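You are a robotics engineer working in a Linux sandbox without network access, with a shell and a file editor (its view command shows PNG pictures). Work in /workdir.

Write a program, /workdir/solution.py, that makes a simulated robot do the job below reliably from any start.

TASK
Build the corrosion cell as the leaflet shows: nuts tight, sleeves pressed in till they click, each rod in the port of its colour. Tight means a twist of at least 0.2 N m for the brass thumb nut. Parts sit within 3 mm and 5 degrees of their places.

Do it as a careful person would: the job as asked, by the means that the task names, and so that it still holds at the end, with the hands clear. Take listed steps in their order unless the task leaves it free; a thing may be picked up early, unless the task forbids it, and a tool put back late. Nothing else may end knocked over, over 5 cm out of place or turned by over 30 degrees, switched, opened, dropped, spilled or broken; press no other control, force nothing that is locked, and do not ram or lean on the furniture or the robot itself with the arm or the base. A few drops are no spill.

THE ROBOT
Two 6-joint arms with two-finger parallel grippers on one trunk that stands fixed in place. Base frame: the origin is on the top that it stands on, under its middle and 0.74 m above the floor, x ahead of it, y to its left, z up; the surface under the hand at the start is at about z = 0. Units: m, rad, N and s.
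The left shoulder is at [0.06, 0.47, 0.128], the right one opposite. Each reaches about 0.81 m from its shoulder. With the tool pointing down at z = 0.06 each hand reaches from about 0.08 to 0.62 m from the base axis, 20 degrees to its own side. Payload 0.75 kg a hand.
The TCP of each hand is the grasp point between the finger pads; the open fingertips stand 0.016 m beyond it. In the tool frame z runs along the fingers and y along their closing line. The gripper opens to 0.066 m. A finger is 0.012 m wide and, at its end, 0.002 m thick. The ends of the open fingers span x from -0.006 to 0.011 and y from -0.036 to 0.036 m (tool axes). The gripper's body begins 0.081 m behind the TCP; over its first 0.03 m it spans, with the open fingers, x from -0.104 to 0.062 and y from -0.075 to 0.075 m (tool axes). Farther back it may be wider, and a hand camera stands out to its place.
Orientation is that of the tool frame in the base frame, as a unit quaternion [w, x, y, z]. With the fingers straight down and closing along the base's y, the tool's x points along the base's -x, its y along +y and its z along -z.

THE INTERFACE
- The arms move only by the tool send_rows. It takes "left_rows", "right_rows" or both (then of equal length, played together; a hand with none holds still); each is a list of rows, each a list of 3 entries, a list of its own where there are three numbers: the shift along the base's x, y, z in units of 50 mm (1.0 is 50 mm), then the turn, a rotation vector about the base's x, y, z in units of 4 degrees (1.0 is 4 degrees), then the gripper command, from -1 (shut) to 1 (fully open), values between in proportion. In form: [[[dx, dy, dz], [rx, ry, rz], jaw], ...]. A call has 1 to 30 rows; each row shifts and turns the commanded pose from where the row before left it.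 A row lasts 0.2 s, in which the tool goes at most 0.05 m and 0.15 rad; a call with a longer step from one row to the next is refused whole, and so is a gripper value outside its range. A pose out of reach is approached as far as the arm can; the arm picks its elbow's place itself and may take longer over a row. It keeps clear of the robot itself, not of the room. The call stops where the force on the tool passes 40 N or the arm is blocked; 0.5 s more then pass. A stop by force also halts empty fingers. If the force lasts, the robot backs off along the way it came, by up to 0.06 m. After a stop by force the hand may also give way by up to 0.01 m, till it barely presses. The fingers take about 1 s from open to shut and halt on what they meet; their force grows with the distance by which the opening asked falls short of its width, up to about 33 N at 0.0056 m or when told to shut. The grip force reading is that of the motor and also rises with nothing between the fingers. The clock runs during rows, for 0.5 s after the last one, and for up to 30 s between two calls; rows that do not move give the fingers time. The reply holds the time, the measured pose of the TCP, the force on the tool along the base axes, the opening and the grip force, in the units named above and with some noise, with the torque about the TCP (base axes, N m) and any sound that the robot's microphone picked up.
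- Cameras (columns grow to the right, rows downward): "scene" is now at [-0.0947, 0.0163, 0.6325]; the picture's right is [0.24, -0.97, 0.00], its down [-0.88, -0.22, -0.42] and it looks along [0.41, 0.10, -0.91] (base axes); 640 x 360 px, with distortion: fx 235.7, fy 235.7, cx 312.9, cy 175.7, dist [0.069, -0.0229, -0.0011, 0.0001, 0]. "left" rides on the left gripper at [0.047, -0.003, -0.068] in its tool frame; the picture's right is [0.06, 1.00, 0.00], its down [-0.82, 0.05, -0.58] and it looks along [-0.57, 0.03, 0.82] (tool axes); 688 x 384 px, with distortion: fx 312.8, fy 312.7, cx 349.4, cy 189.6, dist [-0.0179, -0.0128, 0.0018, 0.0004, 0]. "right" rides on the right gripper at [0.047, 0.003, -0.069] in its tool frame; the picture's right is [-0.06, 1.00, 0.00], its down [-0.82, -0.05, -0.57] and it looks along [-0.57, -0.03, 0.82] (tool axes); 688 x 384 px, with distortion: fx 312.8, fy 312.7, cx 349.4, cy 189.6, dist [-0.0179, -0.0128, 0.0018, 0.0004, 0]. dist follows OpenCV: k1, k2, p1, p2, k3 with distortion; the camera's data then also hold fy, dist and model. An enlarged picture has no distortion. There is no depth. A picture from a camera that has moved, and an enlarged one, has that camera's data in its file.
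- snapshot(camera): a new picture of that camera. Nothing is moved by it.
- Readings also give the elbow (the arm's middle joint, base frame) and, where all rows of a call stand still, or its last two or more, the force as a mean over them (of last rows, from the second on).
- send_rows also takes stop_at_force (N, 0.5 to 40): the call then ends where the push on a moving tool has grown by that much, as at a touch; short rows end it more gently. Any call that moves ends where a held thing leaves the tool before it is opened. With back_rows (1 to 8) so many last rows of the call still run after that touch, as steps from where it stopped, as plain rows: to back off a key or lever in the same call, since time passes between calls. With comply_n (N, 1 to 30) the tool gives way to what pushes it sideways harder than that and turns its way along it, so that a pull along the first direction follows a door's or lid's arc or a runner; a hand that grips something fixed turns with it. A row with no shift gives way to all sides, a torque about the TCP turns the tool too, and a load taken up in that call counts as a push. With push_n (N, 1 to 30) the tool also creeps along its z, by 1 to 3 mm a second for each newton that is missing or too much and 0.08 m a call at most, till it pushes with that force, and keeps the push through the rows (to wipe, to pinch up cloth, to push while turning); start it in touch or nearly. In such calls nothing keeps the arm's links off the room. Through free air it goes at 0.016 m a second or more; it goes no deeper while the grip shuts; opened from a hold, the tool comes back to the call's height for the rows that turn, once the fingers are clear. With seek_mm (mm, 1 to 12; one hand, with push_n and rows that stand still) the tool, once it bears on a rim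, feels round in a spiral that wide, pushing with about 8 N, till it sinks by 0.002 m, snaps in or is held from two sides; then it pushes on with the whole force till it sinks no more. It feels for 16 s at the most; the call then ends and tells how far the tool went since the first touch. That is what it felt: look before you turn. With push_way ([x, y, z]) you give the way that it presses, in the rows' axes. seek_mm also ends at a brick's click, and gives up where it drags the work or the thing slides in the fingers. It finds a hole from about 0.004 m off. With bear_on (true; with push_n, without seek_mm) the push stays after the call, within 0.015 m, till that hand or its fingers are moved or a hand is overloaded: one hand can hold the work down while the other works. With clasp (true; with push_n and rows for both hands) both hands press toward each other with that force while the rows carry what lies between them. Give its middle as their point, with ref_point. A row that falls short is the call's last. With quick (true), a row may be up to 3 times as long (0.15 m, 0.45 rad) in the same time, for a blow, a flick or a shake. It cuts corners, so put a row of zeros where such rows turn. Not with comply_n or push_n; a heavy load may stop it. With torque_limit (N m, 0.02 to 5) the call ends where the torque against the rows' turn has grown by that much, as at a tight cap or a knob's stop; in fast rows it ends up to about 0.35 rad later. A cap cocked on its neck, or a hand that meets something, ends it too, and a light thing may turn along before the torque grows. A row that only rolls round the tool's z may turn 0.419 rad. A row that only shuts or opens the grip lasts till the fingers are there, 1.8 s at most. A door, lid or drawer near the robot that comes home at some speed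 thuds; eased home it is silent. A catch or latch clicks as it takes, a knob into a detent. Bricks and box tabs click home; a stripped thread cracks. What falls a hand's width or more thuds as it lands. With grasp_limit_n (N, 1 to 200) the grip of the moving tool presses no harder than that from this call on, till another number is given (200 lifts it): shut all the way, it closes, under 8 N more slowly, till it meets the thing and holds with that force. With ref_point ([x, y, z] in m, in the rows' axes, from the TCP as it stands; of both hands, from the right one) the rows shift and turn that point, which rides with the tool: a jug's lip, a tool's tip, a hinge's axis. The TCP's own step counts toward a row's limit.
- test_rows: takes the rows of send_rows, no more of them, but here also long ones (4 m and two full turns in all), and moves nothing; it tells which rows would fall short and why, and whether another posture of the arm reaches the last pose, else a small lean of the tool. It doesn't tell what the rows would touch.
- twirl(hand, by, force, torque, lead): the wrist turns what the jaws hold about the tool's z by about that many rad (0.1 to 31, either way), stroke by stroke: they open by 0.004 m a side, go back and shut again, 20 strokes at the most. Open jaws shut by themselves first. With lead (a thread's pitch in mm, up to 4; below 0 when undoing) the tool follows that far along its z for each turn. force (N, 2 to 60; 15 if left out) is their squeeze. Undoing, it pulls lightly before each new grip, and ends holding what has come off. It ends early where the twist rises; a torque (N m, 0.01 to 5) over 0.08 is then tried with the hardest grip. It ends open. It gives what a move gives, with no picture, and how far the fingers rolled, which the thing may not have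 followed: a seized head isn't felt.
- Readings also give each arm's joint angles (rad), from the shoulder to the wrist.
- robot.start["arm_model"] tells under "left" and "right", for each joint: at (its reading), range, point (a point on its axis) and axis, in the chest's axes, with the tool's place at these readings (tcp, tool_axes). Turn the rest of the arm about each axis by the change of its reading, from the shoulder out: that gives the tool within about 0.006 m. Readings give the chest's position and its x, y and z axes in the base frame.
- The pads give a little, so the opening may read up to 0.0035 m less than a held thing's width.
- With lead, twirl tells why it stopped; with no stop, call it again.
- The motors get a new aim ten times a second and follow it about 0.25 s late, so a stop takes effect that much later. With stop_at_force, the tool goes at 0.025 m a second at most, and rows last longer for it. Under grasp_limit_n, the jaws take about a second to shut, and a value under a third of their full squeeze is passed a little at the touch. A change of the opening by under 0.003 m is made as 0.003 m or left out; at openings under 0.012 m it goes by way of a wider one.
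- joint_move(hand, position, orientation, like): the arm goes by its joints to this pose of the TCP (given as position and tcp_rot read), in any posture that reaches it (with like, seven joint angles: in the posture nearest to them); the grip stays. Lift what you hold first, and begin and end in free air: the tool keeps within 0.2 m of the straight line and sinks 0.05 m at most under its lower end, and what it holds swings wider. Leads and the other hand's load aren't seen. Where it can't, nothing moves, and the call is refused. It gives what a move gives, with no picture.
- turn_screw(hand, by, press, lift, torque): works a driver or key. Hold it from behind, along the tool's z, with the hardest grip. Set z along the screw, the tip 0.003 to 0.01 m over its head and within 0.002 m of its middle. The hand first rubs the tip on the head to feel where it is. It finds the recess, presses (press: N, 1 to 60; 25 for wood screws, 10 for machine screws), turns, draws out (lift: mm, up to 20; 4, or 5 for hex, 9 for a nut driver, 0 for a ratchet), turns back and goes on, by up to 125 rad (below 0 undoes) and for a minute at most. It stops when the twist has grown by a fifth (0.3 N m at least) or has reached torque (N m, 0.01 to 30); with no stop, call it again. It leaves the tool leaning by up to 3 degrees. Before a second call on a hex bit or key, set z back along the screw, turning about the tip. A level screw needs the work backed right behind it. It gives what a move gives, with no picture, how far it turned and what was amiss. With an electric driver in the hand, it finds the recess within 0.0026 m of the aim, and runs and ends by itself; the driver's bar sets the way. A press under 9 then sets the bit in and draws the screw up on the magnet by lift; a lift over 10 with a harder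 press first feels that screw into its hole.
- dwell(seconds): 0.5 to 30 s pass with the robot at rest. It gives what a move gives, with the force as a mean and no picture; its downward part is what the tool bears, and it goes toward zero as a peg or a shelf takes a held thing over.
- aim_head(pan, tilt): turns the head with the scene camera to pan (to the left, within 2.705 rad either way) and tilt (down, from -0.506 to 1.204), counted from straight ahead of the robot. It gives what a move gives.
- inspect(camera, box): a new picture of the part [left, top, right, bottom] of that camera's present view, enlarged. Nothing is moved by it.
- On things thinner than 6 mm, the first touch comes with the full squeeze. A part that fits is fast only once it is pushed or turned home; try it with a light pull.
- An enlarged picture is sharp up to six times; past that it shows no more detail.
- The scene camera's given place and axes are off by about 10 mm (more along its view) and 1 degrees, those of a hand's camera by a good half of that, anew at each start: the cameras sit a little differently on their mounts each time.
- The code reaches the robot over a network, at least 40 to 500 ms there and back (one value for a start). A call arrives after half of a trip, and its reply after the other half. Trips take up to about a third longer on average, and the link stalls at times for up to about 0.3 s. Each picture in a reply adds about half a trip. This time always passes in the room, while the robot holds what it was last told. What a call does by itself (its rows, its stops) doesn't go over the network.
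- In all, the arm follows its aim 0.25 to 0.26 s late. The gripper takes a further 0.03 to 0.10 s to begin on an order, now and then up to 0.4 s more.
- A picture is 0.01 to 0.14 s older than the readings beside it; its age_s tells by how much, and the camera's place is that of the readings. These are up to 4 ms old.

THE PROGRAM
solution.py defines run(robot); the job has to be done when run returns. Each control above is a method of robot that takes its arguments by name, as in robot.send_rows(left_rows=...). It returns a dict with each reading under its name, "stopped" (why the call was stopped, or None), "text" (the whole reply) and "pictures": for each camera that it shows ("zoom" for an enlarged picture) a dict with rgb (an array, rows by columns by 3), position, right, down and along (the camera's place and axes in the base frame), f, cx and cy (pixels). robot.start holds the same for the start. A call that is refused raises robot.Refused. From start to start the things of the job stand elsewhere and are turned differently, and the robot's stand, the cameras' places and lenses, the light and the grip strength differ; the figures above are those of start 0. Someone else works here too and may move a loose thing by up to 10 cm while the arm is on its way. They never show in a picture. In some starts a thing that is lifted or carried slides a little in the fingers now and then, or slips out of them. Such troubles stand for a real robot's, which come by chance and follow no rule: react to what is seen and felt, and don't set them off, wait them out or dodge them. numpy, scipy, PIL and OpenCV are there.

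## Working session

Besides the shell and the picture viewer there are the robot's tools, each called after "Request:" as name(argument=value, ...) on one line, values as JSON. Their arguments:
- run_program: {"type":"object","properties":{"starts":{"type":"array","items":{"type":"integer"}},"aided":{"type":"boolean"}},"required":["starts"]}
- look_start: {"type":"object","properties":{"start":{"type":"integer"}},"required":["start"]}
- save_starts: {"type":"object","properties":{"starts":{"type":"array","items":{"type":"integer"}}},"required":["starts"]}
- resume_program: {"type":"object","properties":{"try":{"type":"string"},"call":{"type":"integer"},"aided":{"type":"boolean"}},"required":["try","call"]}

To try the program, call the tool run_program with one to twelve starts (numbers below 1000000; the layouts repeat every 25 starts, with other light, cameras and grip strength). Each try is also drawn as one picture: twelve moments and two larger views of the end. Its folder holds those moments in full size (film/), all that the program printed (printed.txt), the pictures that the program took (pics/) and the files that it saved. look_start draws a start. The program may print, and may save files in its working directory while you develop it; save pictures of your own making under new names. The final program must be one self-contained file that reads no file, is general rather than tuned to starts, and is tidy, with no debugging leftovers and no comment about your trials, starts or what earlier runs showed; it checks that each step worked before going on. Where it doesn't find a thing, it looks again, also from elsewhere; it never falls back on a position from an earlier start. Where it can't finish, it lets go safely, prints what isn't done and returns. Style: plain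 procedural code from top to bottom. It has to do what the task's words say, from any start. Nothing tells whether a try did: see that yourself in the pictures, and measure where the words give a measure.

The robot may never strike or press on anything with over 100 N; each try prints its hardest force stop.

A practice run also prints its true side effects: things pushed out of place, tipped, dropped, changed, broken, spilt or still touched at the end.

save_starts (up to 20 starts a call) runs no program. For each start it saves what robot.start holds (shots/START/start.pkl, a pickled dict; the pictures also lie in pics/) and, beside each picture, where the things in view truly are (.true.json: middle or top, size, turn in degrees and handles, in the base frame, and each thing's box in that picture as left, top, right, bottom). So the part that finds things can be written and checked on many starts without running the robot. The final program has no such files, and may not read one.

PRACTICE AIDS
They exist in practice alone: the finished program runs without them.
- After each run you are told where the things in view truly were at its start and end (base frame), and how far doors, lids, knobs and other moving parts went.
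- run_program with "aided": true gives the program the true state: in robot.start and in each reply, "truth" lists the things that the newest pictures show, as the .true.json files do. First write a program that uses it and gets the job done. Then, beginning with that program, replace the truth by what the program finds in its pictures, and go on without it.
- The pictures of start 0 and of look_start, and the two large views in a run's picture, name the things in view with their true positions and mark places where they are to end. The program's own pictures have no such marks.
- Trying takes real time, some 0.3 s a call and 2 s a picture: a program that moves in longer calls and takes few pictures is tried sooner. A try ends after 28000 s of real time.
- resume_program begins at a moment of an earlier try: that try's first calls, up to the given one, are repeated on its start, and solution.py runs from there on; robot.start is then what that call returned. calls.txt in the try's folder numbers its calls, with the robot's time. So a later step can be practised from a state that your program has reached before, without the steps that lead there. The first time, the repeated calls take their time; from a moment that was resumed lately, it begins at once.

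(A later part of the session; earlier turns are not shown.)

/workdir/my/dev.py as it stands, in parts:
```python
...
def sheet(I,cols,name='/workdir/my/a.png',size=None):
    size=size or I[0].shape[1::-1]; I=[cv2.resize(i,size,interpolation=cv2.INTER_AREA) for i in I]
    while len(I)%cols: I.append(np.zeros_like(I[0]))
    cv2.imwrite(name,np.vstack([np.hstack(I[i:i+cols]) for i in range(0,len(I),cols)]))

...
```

```bash
cd /workdir; cat src/c_vision.py
```

```text
# ---------------------------------------------------------------- pictures

BENCH_GREEN = np.array([0.81, 1.0, 0.87])


def given_pose(picture):
    u, _, v = np.linalg.svd(np.c_[picture["right"], picture["down"], picture["along"]])
    return pose(picture["position"], u @ v)


def balanced(rgb, tint):
    """The colours without their cast; glare stays white."""
    glare, rgb = np.clip((rgb - np.float32(235)) / 20, 0, 1), rgb * np.float32(tint)
    return rgb + glare * (rgb.max(2, keepdims=True) - rgb)


def make_view(picture, camera, tint=None):
    """A picture with its lens and the pose of its camera."""
    rgb = picture["rgb"] if tint is None else balanced(picture["rgb"], tint)
    return {"rgb": cv2.GaussianBlur(rgb.astype(np.float32), (0, 0), 0.7), "camera": camera,
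            "f": np.array([picture["f"], picture.get("fy", picture["f"])]),
            "centre": np.array([picture["cx"], picture["cy"]]),
            "dist": np.array(picture.get("dist", np.zeros(5)), float),
            "size": np.array(picture["rgb"].shape[1::-1]), "hidden": None}


def tint_of(picture):
    """The gains that give the bench its usual green in a camera's picture of it."""
    view = make_view(picture, given_pose(picture))
    pixels = project(view, lattice(0.1, 0.6, -0.55, 0.55, 0, 0, 0.005))
    pixels = pixels[in_sight(view, pixels)]
    if len(pixels) < 50:
        return np.ones(3)
    colours = sample(view["rgb"], pixels[None])[0] + 1
    hues = (colours / colours[:, 1:2])[colours[:, 1] > 0.6 * np.percentile(colours[:, 1], 85)]
    alike = [(abs(hues - hue).max(1) < 0.025) * (hue[0] * hue[2] < 0.9) for hue in hues[::len(hues) // 200 + 1]]
    most = max(alike, key=np.sum)
    return BENCH_GREEN / np.median(hues[most], axis=0) if most.any() else np.ones(3)


def mosaic(tiles, camera, tint, f=950.0):
    """One view made of enlarged pictures that were taken from the same place."""
    corners = np.array([(np.array(c) - (t["cx"], t["cy"])) / t["f"] * f for t in tiles
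                        for c in ((0, 0), t["rgb"].shape[1::-1])])
    centre, size = -corners.min(0), np.ptp(corners, axis=0).astype(int)
    total = np.zeros((size[1], size[0], 4), np.float32)
    for t in tiles:
        s = f / t["f"]
        M = np.array([[s, 0, centre[0] - s * t["cx"]], [0, s, centre[1] - s * t["cy"]]])
        layers = np.dstack([balanced(t["rgb"], tint), np.ones(t["rgb"].shape[:2], np.float32)])
        tile = cv2.warpAffine(layers, M, tuple(size.tolist()))
        both = (tile[..., 3] > 0.99) & (total[..., 3] > 0.99)
        if both.any():
            tile[..., :3] *= (total[both][:, :3] / total[both][:, 3:]).mean(0) / tile[both][:, :3].mean(0)
        total += tile
    picture = {"rgb": total[..., :3] / np.maximum(total[..., 3:], 1e-3), "f": f, "cx": centre[0], "cy": centre[1]}
    return dict(make_view(picture, camera), hidden=(total[..., 3] < 0.5).astype(np.uint8))


def project(view, points):
    """Pixels of points; those far outside the lens's field land far outside the picture."""
    X = (np.asarray(points, float) - view["camera"][:3, 3]) @ view["camera"][:3, :3]
    n = X[..., :2] / np.maximum(X[..., 2:], 0.003)
    x, y, k = n[..., 0], n[..., 1], view["dist"]
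    r2 = np.minimum(x * x + y * y, 3.0)
    s = 1 + r2 * (k[0] + r2 * (k[1] + r2 * k[4]))
    xy = np.clip(x * y, -3, 3)
    bent = np.stack([x * s + 2 * k[2] * xy + k[3] * (r2 + 2 * np.minimum(x * x, 3)),
                     y * s + 2 * k[3] * xy + k[2] * (r2 + 2 * np.minimum(y * y, 3))], -1)
    return np.where(X[..., 2:] > 0.003, view["centre"] + view["f"] * bent, -1e4)


def on_plane(view, pixels, z):
    """Where the rays through these pixels meet the level plane at height z."""
    K = np.array([[view["f"][0], 0, view["centre"][0]], [0, view["f"][1], view["centre"][1]], [0, 0, 1]])
    n = cv2.undistortPoints(np.array(pixels, float).reshape(-1, 1, 2), K, view["dist"]).reshape(-1, 2)
    rays = np.c_[n, np.ones(len(n))] @ view["camera"][:3, :3].T
    eye = view["camera"][:3, 3]
    return eye + rays * ((z - eye[2]) / np.minimum(rays[:, 2], -1e-3))[:, None]


def sample(image, pixels):
    m = np.clip(pixels, -50, 5000).astype(np.float32)
    shape = m.shape[:-1]
    m = m.reshape(-1, shape[-1], 2)
    out = cv2.remap(image, m, None, cv2.INTER_LINEAR, borderMode=cv2.BORDER_REPLICATE)
    return out.reshape(shape + image.shape[2:])


def in_sight(view, pixels, margin=3):
    ok = ((pixels > margin) & (pixels < view["size"] - 1 - margin)).all(-1)
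    if view["hidden"] is not None:
        i = np.clip(pixels, 0, view["size"] - 1).astype(int)
        ok &= view["hidden"][i[..., 1], i[..., 0]] == 0
    return ok


# ---------------------------------------------------------------- fitting edge models
# A model has rims (x, y, z, radius), flanks (x, y, z0, z1, radius) of upright
# cylinders, and solids (x, y, z0, z1, radius) that hide what lies behind them.

def blocked(solids, points, eye):
    """Which points are hidden from the eye by one of these upright cylinders."""
    out = np.zeros(len(points), bool)
    d = eye - points
    dz = np.where(abs(d[:, 2]) < 1e-9, 1e-9, d[:, 2])
    flat = np.maximum((d[:, :2] ** 2).sum(1), 1e-12)
    for x, y, z0, z1, radius in solids:
        a, b = (z0 + 0.3 * MM - points[:, 2]) / dz, (z1 - 0.3 * MM - points[:, 2]) / dz
        first, last = np.maximum(np.minimum(a, b), 0), np.minimum(np.maximum(a, b), 1)
        to = np.array([x, y]) - points[:, :2]
        t = np.clip((to * d[:, :2]).sum(1) / flat, first, np.maximum(first, last))
        out |= (first < last) & (np.linalg.norm(to - t[:, None] * d[:, :2], axis=1) < radius - 0.15 * MM)
    return out


def outline(model, T, view, others=(), spacing=3.0):
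    """Visible edge points of a model at pose T: points, tangents (both in its frame) and edge numbers."""
    eye = apply(inverse(T), view["camera"][:3, 3])
    step = spacing * length(eye - (0, 0, model["middle"])) / view["f"][0]
    points, tangents, numbers = [], [], []
    for x, y, z, radius in model["rims"]:
        a = np.linspace(0, 2 * math.pi, int(np.clip(2 * math.pi * radius / step, 16, 160)), endpoint=False)
        points.append(np.c_[x + radius * np.cos(a), y + radius * np.sin(a), np.full(len(a), z)])
        tangents.append(np.c_[-np.sin(a), np.cos(a), 0 * a])
        numbers.append(np.full(len(a), len(numbers)))
    for x, y, z0, z1, radius in model["flanks"]:
        toward = math.atan2(eye[1] - y, eye[0] - x)
        spread = math.acos(min(1.0, radius / max(math.hypot(eye[0] - x, eye[1] - y), 1e-6)))
        z = np.linspace(z0, z1, int(np.clip((z1 - z0) / step, 4, 30)) if spread > 0.3 else 0)
        both = [np.c_[np.tile(np.add((x, y), polar(radius, toward + s * spread)), (len(z), 1)), z] for s in (1, -1)]
        points.append(np.vstack(both))
        tangents.append(np.repeat([UP, -UP], len(z), axis=0))
        numbers.append(np.full(2 * len(z), len(numbers)))
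    points, tangents, numbers = np.vstack(points), np.vstack(tangents), np.concatenate(numbers)
    ok = ~blocked(model["solids"], points, eye) & in_sight(view, project(view, apply(T, points)))
    for solids, S in others:
        wider = [(x, y, z0 - MM, z1 + MM, r + MM) for x, y, z0, z1, r in solids]
        ok &= ~blocked(wider, apply(inverse(S) @ T, points), apply(inverse(S), view["camera"][:3, 3]))
    return points[ok], tangents[ok], numbers[ok]


def edge_normals(view, T, points, tangents):
    pixels = project(view, apply(T, points))
    along = project(view, apply(T, points + 1e-4 * tangents)) - pixels
    normals = np.c_[along[:, 1], -along[:, 0]]
    return pixels, normals / np.maximum(np.linalg.norm(normals, axis=1), 1e-9)[:, None]


def find_edges(view, pixels, normals, reach):
    """Offset and contrast of the clearest edge near each pixel, along its normal."""
    t = np.arange(-reach - 1, reach + 1.01, 0.5)
    profile = sample(view["rgb"], pixels[:, None] + normals[:, None] * t[:, None])
    level = profile.mean((1, 2))[:, None]
    slope = np.linalg.norm(profile[:, 3:] - profile[:, :-3], axis=2) / np.sqrt(level / 100 + 0.15)
    t = t[:-3] + 0.75
    peak = np.zeros_like(slope)
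    peak[:, 1:-1] = slope[:, 1:-1] * (slope[:, 1:-1] >= slope[:, 2:]) * (slope[:, 1:-1] > slope[:, :-2])
    i = np.clip((np.sqrt(peak) / (1 + (t / reach) ** 2)).argmax(1), 1, len(t) - 2)
    k = np.arange(len(pixels))
    a, b, c = slope[k, i - 1], slope[k, i], slope[k, i + 1]
    return t[i] + 0.25 * np.clip((a - c) / np.minimum(a - 2 * b + c, -1e-6), -1, 1), peak[k, i]


def fit_edges(views, edges_of, guess, doubt, reach, faint=6.0):
    """Moves a pose from the guess till the edges lie on the pictures' edges.

    doubt is the guess's spread along and about its own axes, reach the widest
    search in metres. Returns the pose, the share of edge points that were met
    and the pose's covariance.
    """
    doubt = np.maximum(np.array(doubt, float), 1e-7)
    T, share, weight = guess, 0.0, np.diag(1 / doubt ** 2)
    for part in (1.0, 1.0, 0.6, 0.35, 0.2, 0.1, 0.0, 0.0):
        rows, offsets, trust, scales = [], [], [], []
        for view in views:
            points, tangents = edges_of(T, view)[:2]
            if len(points) < 6:
                continue
            distance = length(apply(T, points.mean(0)) - view["camera"][:3, 3])
            window = max(2.0, part * reach * view["f"][0] / distance)
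            pixels, normals = edge_normals(view, T, points, tangents)
            offset, contrast = find_edges(view, pixels, normals, window)
            rows.append(np.stack([((project(view, apply(nudged(T, 1e-5 * e), points)) - pixels) * normals).sum(1)
                                  for e in np.eye(6)], 1) / 1e-5)
            offsets.append(offset)
            trust.append(np.clip(contrast / faint - 0.5, 0, 1))
            scales.append(np.full(len(points), window / 3))
        if not rows:
            return guess, 0.0, np.diag(doubt ** 2)
        J, offset, trust, scale = np.vstack(rows), *map(np.concatenate, (offsets, trust, scales))
        back, x = difference(T, guess), np.zeros(6)
        for widen in (3, 2, 1, 1, 1):
            w = trust / (1 + ((offset - J @ x) / (scale * widen)) ** 2) ** 2 / (3 * scale) ** 2
            weight = J.T @ (J * w[:, None]) + np.diag(1 / doubt ** 2)
            x = np.linalg.solve(weight, J.T @ (w * offset) + back / doubt ** 2)
        T = nudged(T, x)
        share = float(((abs(offset - J @ x) < 1.0) & (trust > 0.3)).mean()) * min(1.0, len(offset) / 30)
    return T, share, np.linalg.inv(weight)


def fit_model(views, model, guess, doubt, reach, others=()):
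    return fit_edges(views, lambda T, view: outline(model, T, view, others), guess, doubt, reach, model["faint"])


def evidence(view, model, T, others):
    """How many edge points a model at T explains, beyond what clutter would; those out of sight count against it."""
    points, tangents, _ = outline(model, T, view, others)
    if len(points) < 12:
        return 0.0
    pixels, normals = edge_normals(view, T, points, tangents)
    aside = max(4, 1.5 * MM * view["f"][0] / length(apply(T, points.mean(0)) - view["camera"][:3, 3]))
    offsets, contrasts = np.stack([find_edges(view, pixels + normals * d, normals, 2.5) for d in (0, aside, -aside)], 1)
    met = (abs(offsets) < 1.2) * np.clip(contrasts / (2 * model["faint"]), 0, 1)
    whole = len(outline(model, T, dict(view, hidden=None, centre=view["centre"] + 2000, size=view["size"] + 4000))[0])
    return float(((1, -0.25, -0.25) @ met - 0.4).sum()) - 0.12 * (whole - len(points))


def share_above_grain(view, model, T, others):
    """The share of a faint model's edge points at which the picture changes much more than it does round them."""
    points, tangents, _ = outline(model, T, view, others)
    if len(points) < 12:
        return 0.0
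    pixels, normals = edge_normals(view, T, points, tangents)
    across = sample(view["rgb"], pixels[:, None] + normals[:, None] * np.arange(-24, 25)[:, None]).mean(2)
    across = cv2.blur(np.log(across + 15), (1, 5))
    slope = abs(across[:, 2:] - across[:, :-2])
    return float((slope[:, 22:25].max(1) > 4 * np.median(slope)).mean())


def edge_scores(view, model, T, shifts, blur, others=()):
    """How well the model's edges meet the picture's when it is shifted by each of these."""
    points, tangents, _ = outline(model, T, view, others)
    if len(points) < 12:
        return np.zeros(len(shifts))
    some = np.linspace(0, len(points) - 1, min(len(points), 110)).astype(int)
    normals = edge_normals(view, T, points[some], tangents[some])[1]
    pixels = project(view, apply(T, points[some]) + shifts[:, None])
    low = np.clip(pixels.min((0, 1)) - 4 * blur, 0, view["size"] - 8).astype(int)
    high = np.clip(pixels.max((0, 1)) + 4 * blur, low + 8, view["size"]).astype(int)
    soft = np.sqrt(cv2.GaussianBlur(view["rgb"][low[1]:high[1], low[0]:high[0]], (0, 0), blur) + 15) * 20
    du, dv = (sample(cv2.Sobel(soft, cv2.CV_32F, *d) / 8 * blur * 2.5, pixels - low) for d in ((1, 0), (0, 1)))
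    across = np.linalg.norm(du * normals[:, :1] + dv * normals[:, 1:], axis=2)
    along = np.linalg.norm(du * normals[:, 1:] - dv * normals[:, :1], axis=2)
    seen = in_sight(view, pixels)
    return (np.tanh((across - along) / (2 * model["faint"])) * seen).sum(1) / np.maximum(seen.sum(1), 0.7 * len(some))


def search_model(view, model, guess, radius, doubt, others=(), alternatives=(), count=4):
    """Fits of a model at the best matching places within a radius of the guess or its alternatives, the best first."""
    distance = length(apply(guess, (0, 0, model["middle"])) - view["camera"][:3, 3])
    step = max(radius / 45, 0.8 * MM, 1.5 * distance / view["f"][0])
    ticks = np.arange(-int(radius / step), int(radius / step) + 1) * step
    shifts = np.array([(x, y, 0) for x in ticks for y in ticks if math.hypot(x, y) <= radius])
    blur, starts = max(1.0, 0.6 * step * view["f"][0] / distance), []
    for T in (guess, *alternatives):
        scores = edge_scores(view, model, T, shifts, blur, others)
        for _ in range(count):
            i = scores.argmax()
            starts.append((scores[i], shifted(T, shifts[i])))
            scores[np.linalg.norm(shifts - shifts[i], axis=1) < 3 * step] = -1
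    starts.sort(key=lambda start: -start[0])
    fits = [fit_model([view], model, T, doubt, 2 * step + doubt[2] / 2, others) for _, T in starts[:count]]
    return sorted(fits, key=lambda fit: -fit[1])
```

```bash
cd /workdir; python3 - <<'EOF'
exec(open('/workdir/my/dev.py').read())
I=[cv2.imread(f) for f in ['runs/074_start124/dbg/187_lid.jpg','runs/074_start124/dbg/193_lid.jpg','runs/074_start124/dbg/209_lid.jpg','runs/074_start299/dbg/077_lid.jpg','runs/074_start299/dbg/078_lid.jpg','runs/074_start299/dbg/079_lid.jpg']]
print([i.shape for i in I]); sheet(I,3,size=(620,440))
EOF
sed -n 1,140p src/b_parts.py
```

```text
[(382, 688, 3), (382, 688, 3), (382, 688, 3), (382, 688, 3), (382, 688, 3), (382, 688, 3)]
# ---------------------------------------------------------------- the parts
# Sizes in mm, from the middle of each part's foot.

STUDS = [polar(65, a * DEG) for a in (0, 125, -125)]
PORTS = [("green", (0, 0, 28.2))] + [
    (colour, polar(33, a * DEG) + (10.0,))
    for colour, a in (("red", 72), ("red", 288), ("yellow", 216), ("blue", 144), ("purple", 0))]
JAR_SEAT, GASKET_SEAT, LID_SEAT, NUT_SEAT, ROD_SEAT = 9, 83, 94, 104, 31
SPIGOT = 9
KEYED = ("stand", "lid")
LARGE = ("jar", "gasket", "lid")
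SMALL = ("nut", "sleeve", "rod", "long rod")
RACK_DEPTH = 36 * MM
RACK_SLOTS = (np.arange(6) - 2.5) * 46 * MM


def part_model(rims, flanks, solids, tubes=None, faint=6.0):
    """Edges to be seen, and tubes (x, y, z0, z1, outer radius, inner radius) to keep clear of."""
    tubes = [s + (-99,) for s in solids] if tubes is None else tubes
    rims, flanks, solids, tubes = ([tuple(v * MM for v in e) for e in es] for es in (rims, flanks, solids, tubes))
    return {"rims": rims, "flanks": flanks, "solids": solids, "tubes": np.array(tubes), "faint": faint,
            "middle": float(np.mean([r[2] for r in rims])), "top": max(t[3] for t in tubes),
            "radius": max(math.hypot(t[0], t[1]) + t[4] for t in tubes)}


def plain(kind):
    """A part's model without what tells how it is turned."""
    return dict(MODELS[kind], rims=MODELS[kind]["rims"][:2], flanks=[]) if kind in KEYED else MODELS[kind]


def rod_kind(colour):
    return "long rod" if colour == "green" else "rod"


def rod_model(shaft):
    """A shaft of this length under a chamfered cap with a pin."""
    return part_model(
        [(0, 0, shaft + 26, 7.15), (0, 0, shaft + 25.2, 7.95), (0, 0, shaft + 1, 7.95), (0, 0, 3.6, 3.97)],
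        [(0, 0, shaft + 2, shaft + 24, 7.95), (0, 0, 5, shaft - 1, 3.97)],
        [(0, 0, 3, shaft + 1, 3.9), (0, 0, shaft + 1, shaft + 25.2, 7.9), (0, 0, shaft + 25, shaft + 26, 7.05),
         (0, 0, shaft + 26, shaft + 36, 3)])


MODELS = {
    "stand": part_model([(0, 0, 15.4, 77.4), (0, 0, 15.4, 52)] + [(x, y, 120, 3) for x, y in STUDS],
                        [(x, y, 22, 116, 3.95) for x, y in STUDS],
                        [(0, 0, 0, 15.4, 77.4)] + [(x, y, 0, 119, 3.95) for x, y in STUDS], faint=5.0),
    "jar": part_model([(0, 0, 81.5, 50), (0, 0, 81.5, 47.1), (0, 0, 0.3, 50), (0, 0, 3, 47.1)],
                      [(0, 0, 5, 78, 50)], [], [(0, 0, 0, 82, 50, 47), (0, 0, 0, 3, 50, -99)], faint=2.5),
    "gasket": part_model([(0, 0, 10.9, 55.8), (0, 0, 10.9, 43.8)], [], [], [(0, 0, 0, 11, 56, 44)]),
    "lid": part_model([(0, 0, 10, 78.1), (0, 0, 28.2, 13.7)] + [(x, y, 10, 13.83) for _, (x, y, _) in PORTS[1:]]
                      + [(x, y, 9.5, 4.5) for x, y in STUDS], [],
                      [(0, 0, 0, 9.5, 78), (0, 0, 0, 28.2, 13.9)]),
    "nut": part_model([(0, 0, 15.5, 13), (0, 0, 15.5, 5.1), (0, 0, 14.7, 4.3), (0, 0, 4.2, 13.5), (0, 0, 0, 7.8),
                       (0, 0, 0, 5.1), (0, 0, 0.8, 4.3)], [(0, 0, 5.5, 14, 13.4)],
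                      [(0, 0, 4.5, 15, 13.0), (0, 0, 0, 4.5, 8)], [(0, 0, 0, 16, 13.8, -99)]),
    "sleeve": part_model([(0, 0, 22.4, 10.45), (0, 0, 22.1, 4.3), (0, 0, 9.3, 10.45), (0, 0, 0.5, 6.7),
                          (0, 0, 0.2, 4.6)], [(0, 0, 10, 21.5, 10.5), (0, 0, 3, 8, 7)],
                         [(0, 0, 9, 22.4, 10.35), (0, 0, 1.5, 9, 6.9)]),
    "rod": rod_model(87),
    "long rod": rod_model(105),
}

# How each part is handled: the height of the pinch on the part, how far the fingertips reach past it,
# its distance from the part's axis, the width there, the opening before, and how far the part is lifted;
# then the heights over its seat at which it arrives, at which it enters and at which it comes to rest.
SIZES = ("height", "depth", "aside", "width", "opening", "lift", "rise", "entry", "rest")
HANDLING = {
    kind: dict(zip(SIZES, np.array(mm) * MM), kind=kind, lengthwise=False, cost=0.0) for kind, mm in {
        "jar": (70, 10, 48.5, 3, 24, 40, 128, 6.4, 0), "gasket": (6.5, 4, 50, 12, 26, 40, 54, 8, 0),
        "lid": (20.5, 6, 0, 28, 44, 40, 50, 26, 0), "nut": (11, 6, 0, 27, 42, 40, 52, 16, 7.5),
        "sleeve": (17, 5, 0, 21, 35, 40, 52, 9, 1), "rod": (106, 7, 0, 16, 28, 55, 101, 87, 1),
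        "long rod": (123, 8, 0, 16, 28, 55, 119, 105, 1)}.items()}


def usual_holds(kind):
    """How a part is held to be put on its seat; a ring may be pinched by its near or its far side."""
    hold = HANDLING[kind]
    return [hold, dict(hold, aside=-hold["aside"])] if hold["aside"] else [hold]


def other_holds(kind):
    """How else a small part may be held to be moved: a rod by its shaft, the others by their ends or with less room."""
    hold, top = dict(HANDLING[kind], cost=1.5), MODELS[kind]["top"]
    if "rod" in kind:
        return [dict(hold, height=height, depth=0.004, width=0.008, opening=0.022) for height in (0.07, 0.045, 0.02)]
    by_ends = dict(hold, height=top / 2, depth=0.007, width=top, opening=top + 0.014, lengthwise=True)
    return [by_ends] + [dict(h, depth=0.0035, opening=h["width"] + 0.006, cost=3.0) for h in (hold, by_ends)]


def overlap(hold):
    """How far the fingers reach down a part."""
    return MODELS[hold["kind"]]["top"] - hold["height"] + hold["depth"]


def lowest(kind, T):
    """The height of a part's lowest point."""
    if kind in LARGE:
        return T[2, 3] - MODELS[kind]["radius"] * math.sin(tilt_of(T))
    if not fallen(T):
        return T[2, 3]
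    return min(T[2, 3] + z * T[2, 2] - radius * math.sin(tilt_of(T))
               for _, _, z0, z1, radius in MODELS[kind]["solids"] for z in (z0, z1))


def askew(kind, T):
    """Whether a large part leans, as it does when it has come down on something."""
    return kind in LARGE and tilt_of(T) > 1.5 * DEG


def head_of(kind, T):
    """The middle of the thick piece by which a small part is seen and held."""
    return apply(T, (0, 0, HANDLING[kind]["height"] - 4 * MM))


def resting(kind, R, place):
    """The pose of a small part that is turned by R and rests with its head over a place."""
    T = pose(place - head_of(kind, pose(R=R)), R)
    return raised(T, place[2] - lowest(kind, T))


def new_things():
    """Everything on the bench. A thing's pose is None till it is found, its seat till it is part of the cell."""
    kinds = ["leaflet", "rack", "stand", "jar", "gasket", "lid"] + ["nut"] * len(STUDS) + ["sleeve"] * len(PORTS)
    things = [{"kind": kind, "name": kind} for kind in kinds]
    things += [{"kind": rod_kind(colour), "name": colour + " rod", "colour": colour} for colour, _ in PORTS]
    return [dict(thing, pose=None, doubt=0.035, seat=np.eye(4) if thing["kind"] == "stand" else None,
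                 fast=False, tried=[]) for thing in things]


def loose(things, kind):
    """The things of a kind that are not yet part of the cell."""
    return [thing for thing in things if kind in thing["kind"] and thing["seat"] is None]


def the(things, kind):
    return next(thing for thing in things if thing["kind"] == kind)


def cell_mark(things):
```

View /workdir/my/a.png

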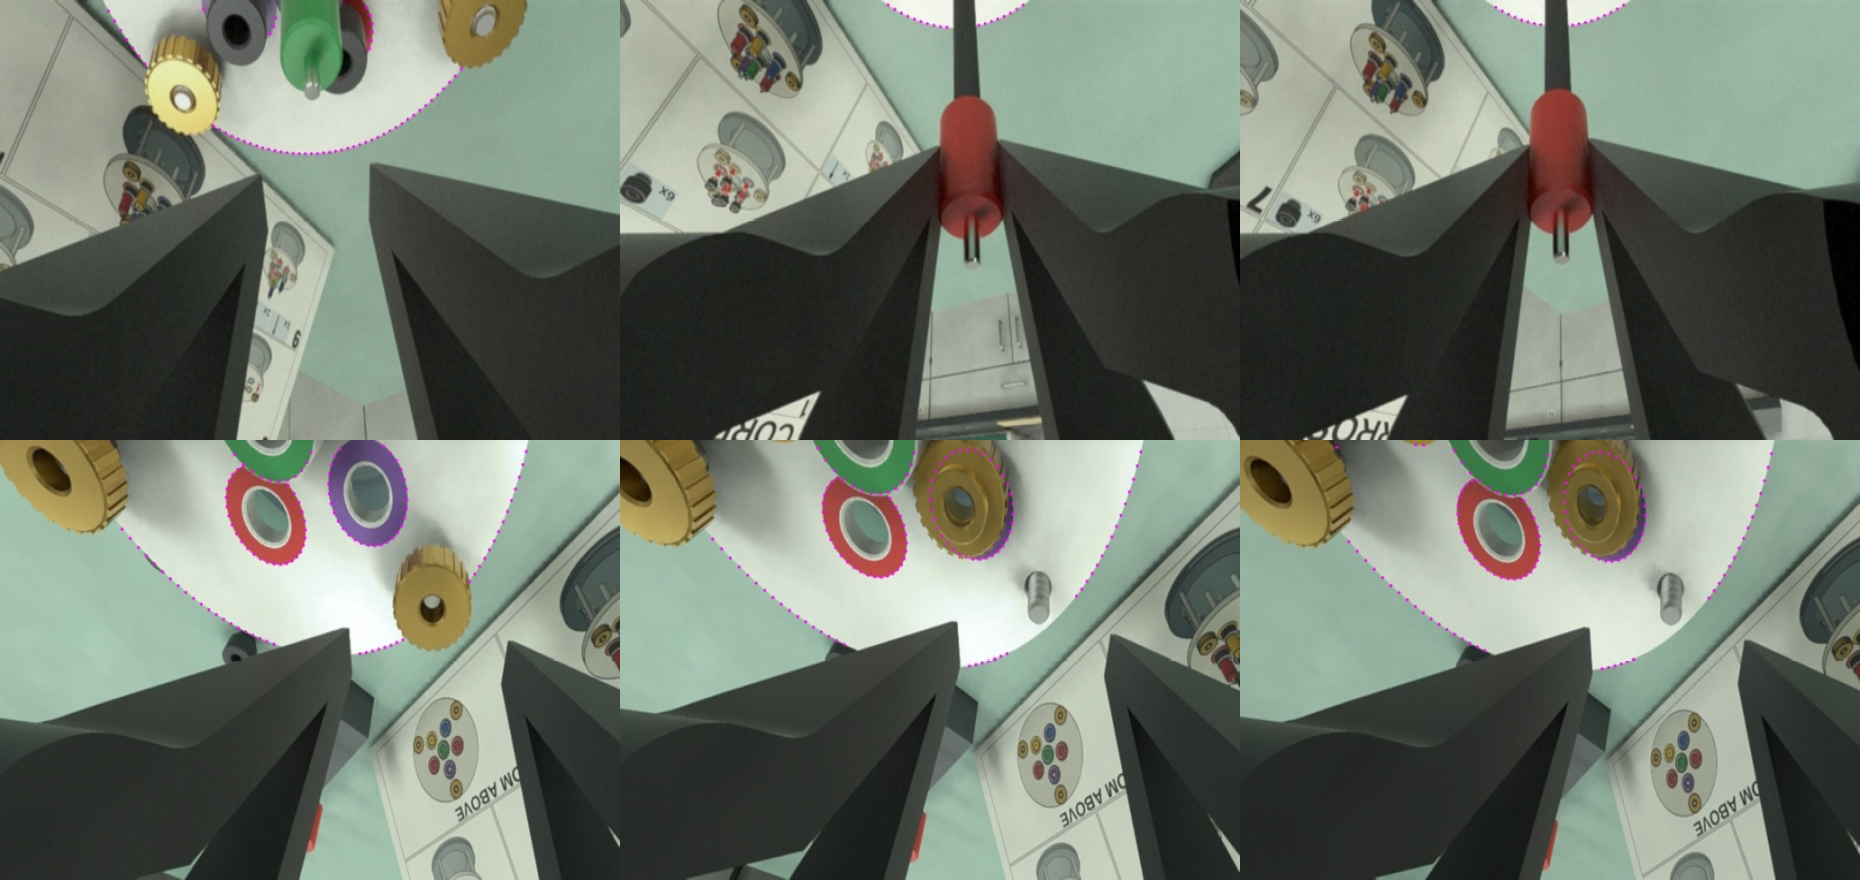

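```bash
cd /workdir; cat > my/lean_strokes.py <<'EOF'
import re,sys,glob
lo=float(sys.argv[1])
for f in sorted(sum([glob.glob('/workdir/runs/%s_start*/log.txt'%r) for r in sys.argv[2:]],[])):
    step=None;lean=0;out=[]
    for l in open(f):
        m=re.search(r'STEP (\w+)',l)
        if m:
            if out: print(f.split('/')[3][4:],step,'%.1f'%lean,side,' '.join(out))
            step=m.group(1);lean=0;out=[]
        m=re.search(r'UPRIGHT nut (\w+) \S+ (\S+)',l)
        if m: side=m.group(1);lean=float(m.group(2))
        if lean>=lo and step=='run_down':
            m=re.search(r'turned (\S+) of.*torque (\S+) \[.*?\] \[(.*?)\]',l)
            if m: out.append('(%s)'%','.join('%.1f'%float(x) for x in m.group(3).split()))
            if 'TROUBLE' in l: out.append('!'+l.split('TROUBLE')[1][:22])
EOF
python3 my/lean_strokes.py 5.5 057 058 059 065 067 074 | grep -v "left *!" | cut -c1-230
```

```text
start232 run_down 7.5 right (0.5,-2.2,0.6) (1.1,-1.2,-1.5) (0.9,-2.1,2.5) (0.5,-2.1,-0.1) (1.1,-1.7,2.3) (0.7,-1.8,0.7)
start39 run_down 6.0 left (-1.2,0.7,1.2) (-0.9,0.3,-0.2) (-1.1,0.0,-0.1) (-1.2,0.7,0.3) (-1.2,0.7,2.7) (-1.2,0.7,2.4)
start238 run_down 7.5 right (-0.6,-2.4,0.4) (-0.4,-2.7,2.8) (-0.4,-1.7,0.8) (-0.4,-2.2,2.3) (-0.4,-2.2,2.0) (-1.1,-2.6,1.9)
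start239 run_down 6.0 left (-1.7,2.3,4.8) (-1.8,1.4,-1.1) (-1.0,1.5,2.9) (-1.3,1.8,1.5) (-1.3,1.8,2.0) (-1.6,2.2,1.6)
start239 run_down 6.0 left (-0.6,0.7,0.1) (-1.2,1.6,1.3) (-0.2,0.8,2.0) (-0.7,0.9,1.8) (-0.4,0.5,1.2) (0.2,0.1,-1.2)
start257 run_down 9.0 right (0.2,-3.5,-2.7) ! the hand has drifted 
start257 run_down 9.0 right (0.4,-3.7,1.9) ! the hand has drifted 
start257 run_down 7.5 left (-1.0,0.6,3.4) (-2.0,0.4,0.7) (-0.8,1.4,2.6) (-0.5,0.9,3.8)
start264 run_down 6.0 left (-1.6,1.3,3.1) (-1.1,-0.4,1.8) (-0.8,0.3,-0.8) (-1.6,0.3,1.6) (-0.5,-0.2,2.2) (-0.8,0.3,2.7)
start263 run_down 7.5 right (0.4,-1.7,1.1) (0.1,-2.1,4.2) (0.6,-1.0,-2.6) (-0.0,-2.3,1.9) (0.6,-2.5,4.2) (0.5,-2.6,0.7)
start269 run_down 6.0 right (-1.0,-1.3,1.9) (-1.4,-1.8,2.8) (-2.6,-0.5,2.0) (-1.0,-1.2,1.9) (-1.1,-1.5,1.1) (-1.0,-1.2,1.7)
start49 run_down 12.0 left (-2.2,2.2,1.6) (-1.8,2.2,3.2) (12.5,11.3,2.3) ! the fingers lost a nu
start49 run_down 12.0 left (-1.6,2.2,-0.1) (-1.8,2.5,2.6) (-1.3,1.8,-2.6) (-2.6,2.1,-1.1)
start74 run_down 12.0 left (-2.0,2.8,2.6) (7.0,7.9,8.0) ! the fingers lost a nu
start74 run_down 12.0 left (-2.1,3.0,-2.6) (-1.5,2.1,2.3) (-1.9,2.2,0.4) (-1.8,2.6,4.2)
start99 run_down 10.5 left (-2.3,3.3,4.4) (-1.4,2.0,2.1) (-1.1,1.7,3.7) (-1.5,2.1,2.8) (-1.5,2.1,5.6) (-2.0,2.9,3.7)
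start124 run_down 12.0 left (-2.4,2.5,1.1) (-2.7,2.8,3.0) (-0.8,1.8,-1.5) (-2.3,2.4,0.7) (-2.6,2.8,4.3) (-2.4,2.4,-1.0)
start149 run_down 12.0 left (-0.5,1.5,-1.6) (-1.6,1.9,-0.3) (-1.4,1.6,-0.5) (-1.2,2.4,4.0) (-1.8,2.3,3.6) (-1.2,2.0,1.1)
start274 run_down 12.0 left (-1.6,1.8,-2.0) (-2.3,1.7,-0.2) (-2.5,1.5,-0.1) (-2.8,1.9,0.8) (-2.2,2.6,1.3) (-2.7,2.3,4.2)
start299 run_down 12.0 left (-9.4,-1.3,3.8) ! the hand has drifted 
```

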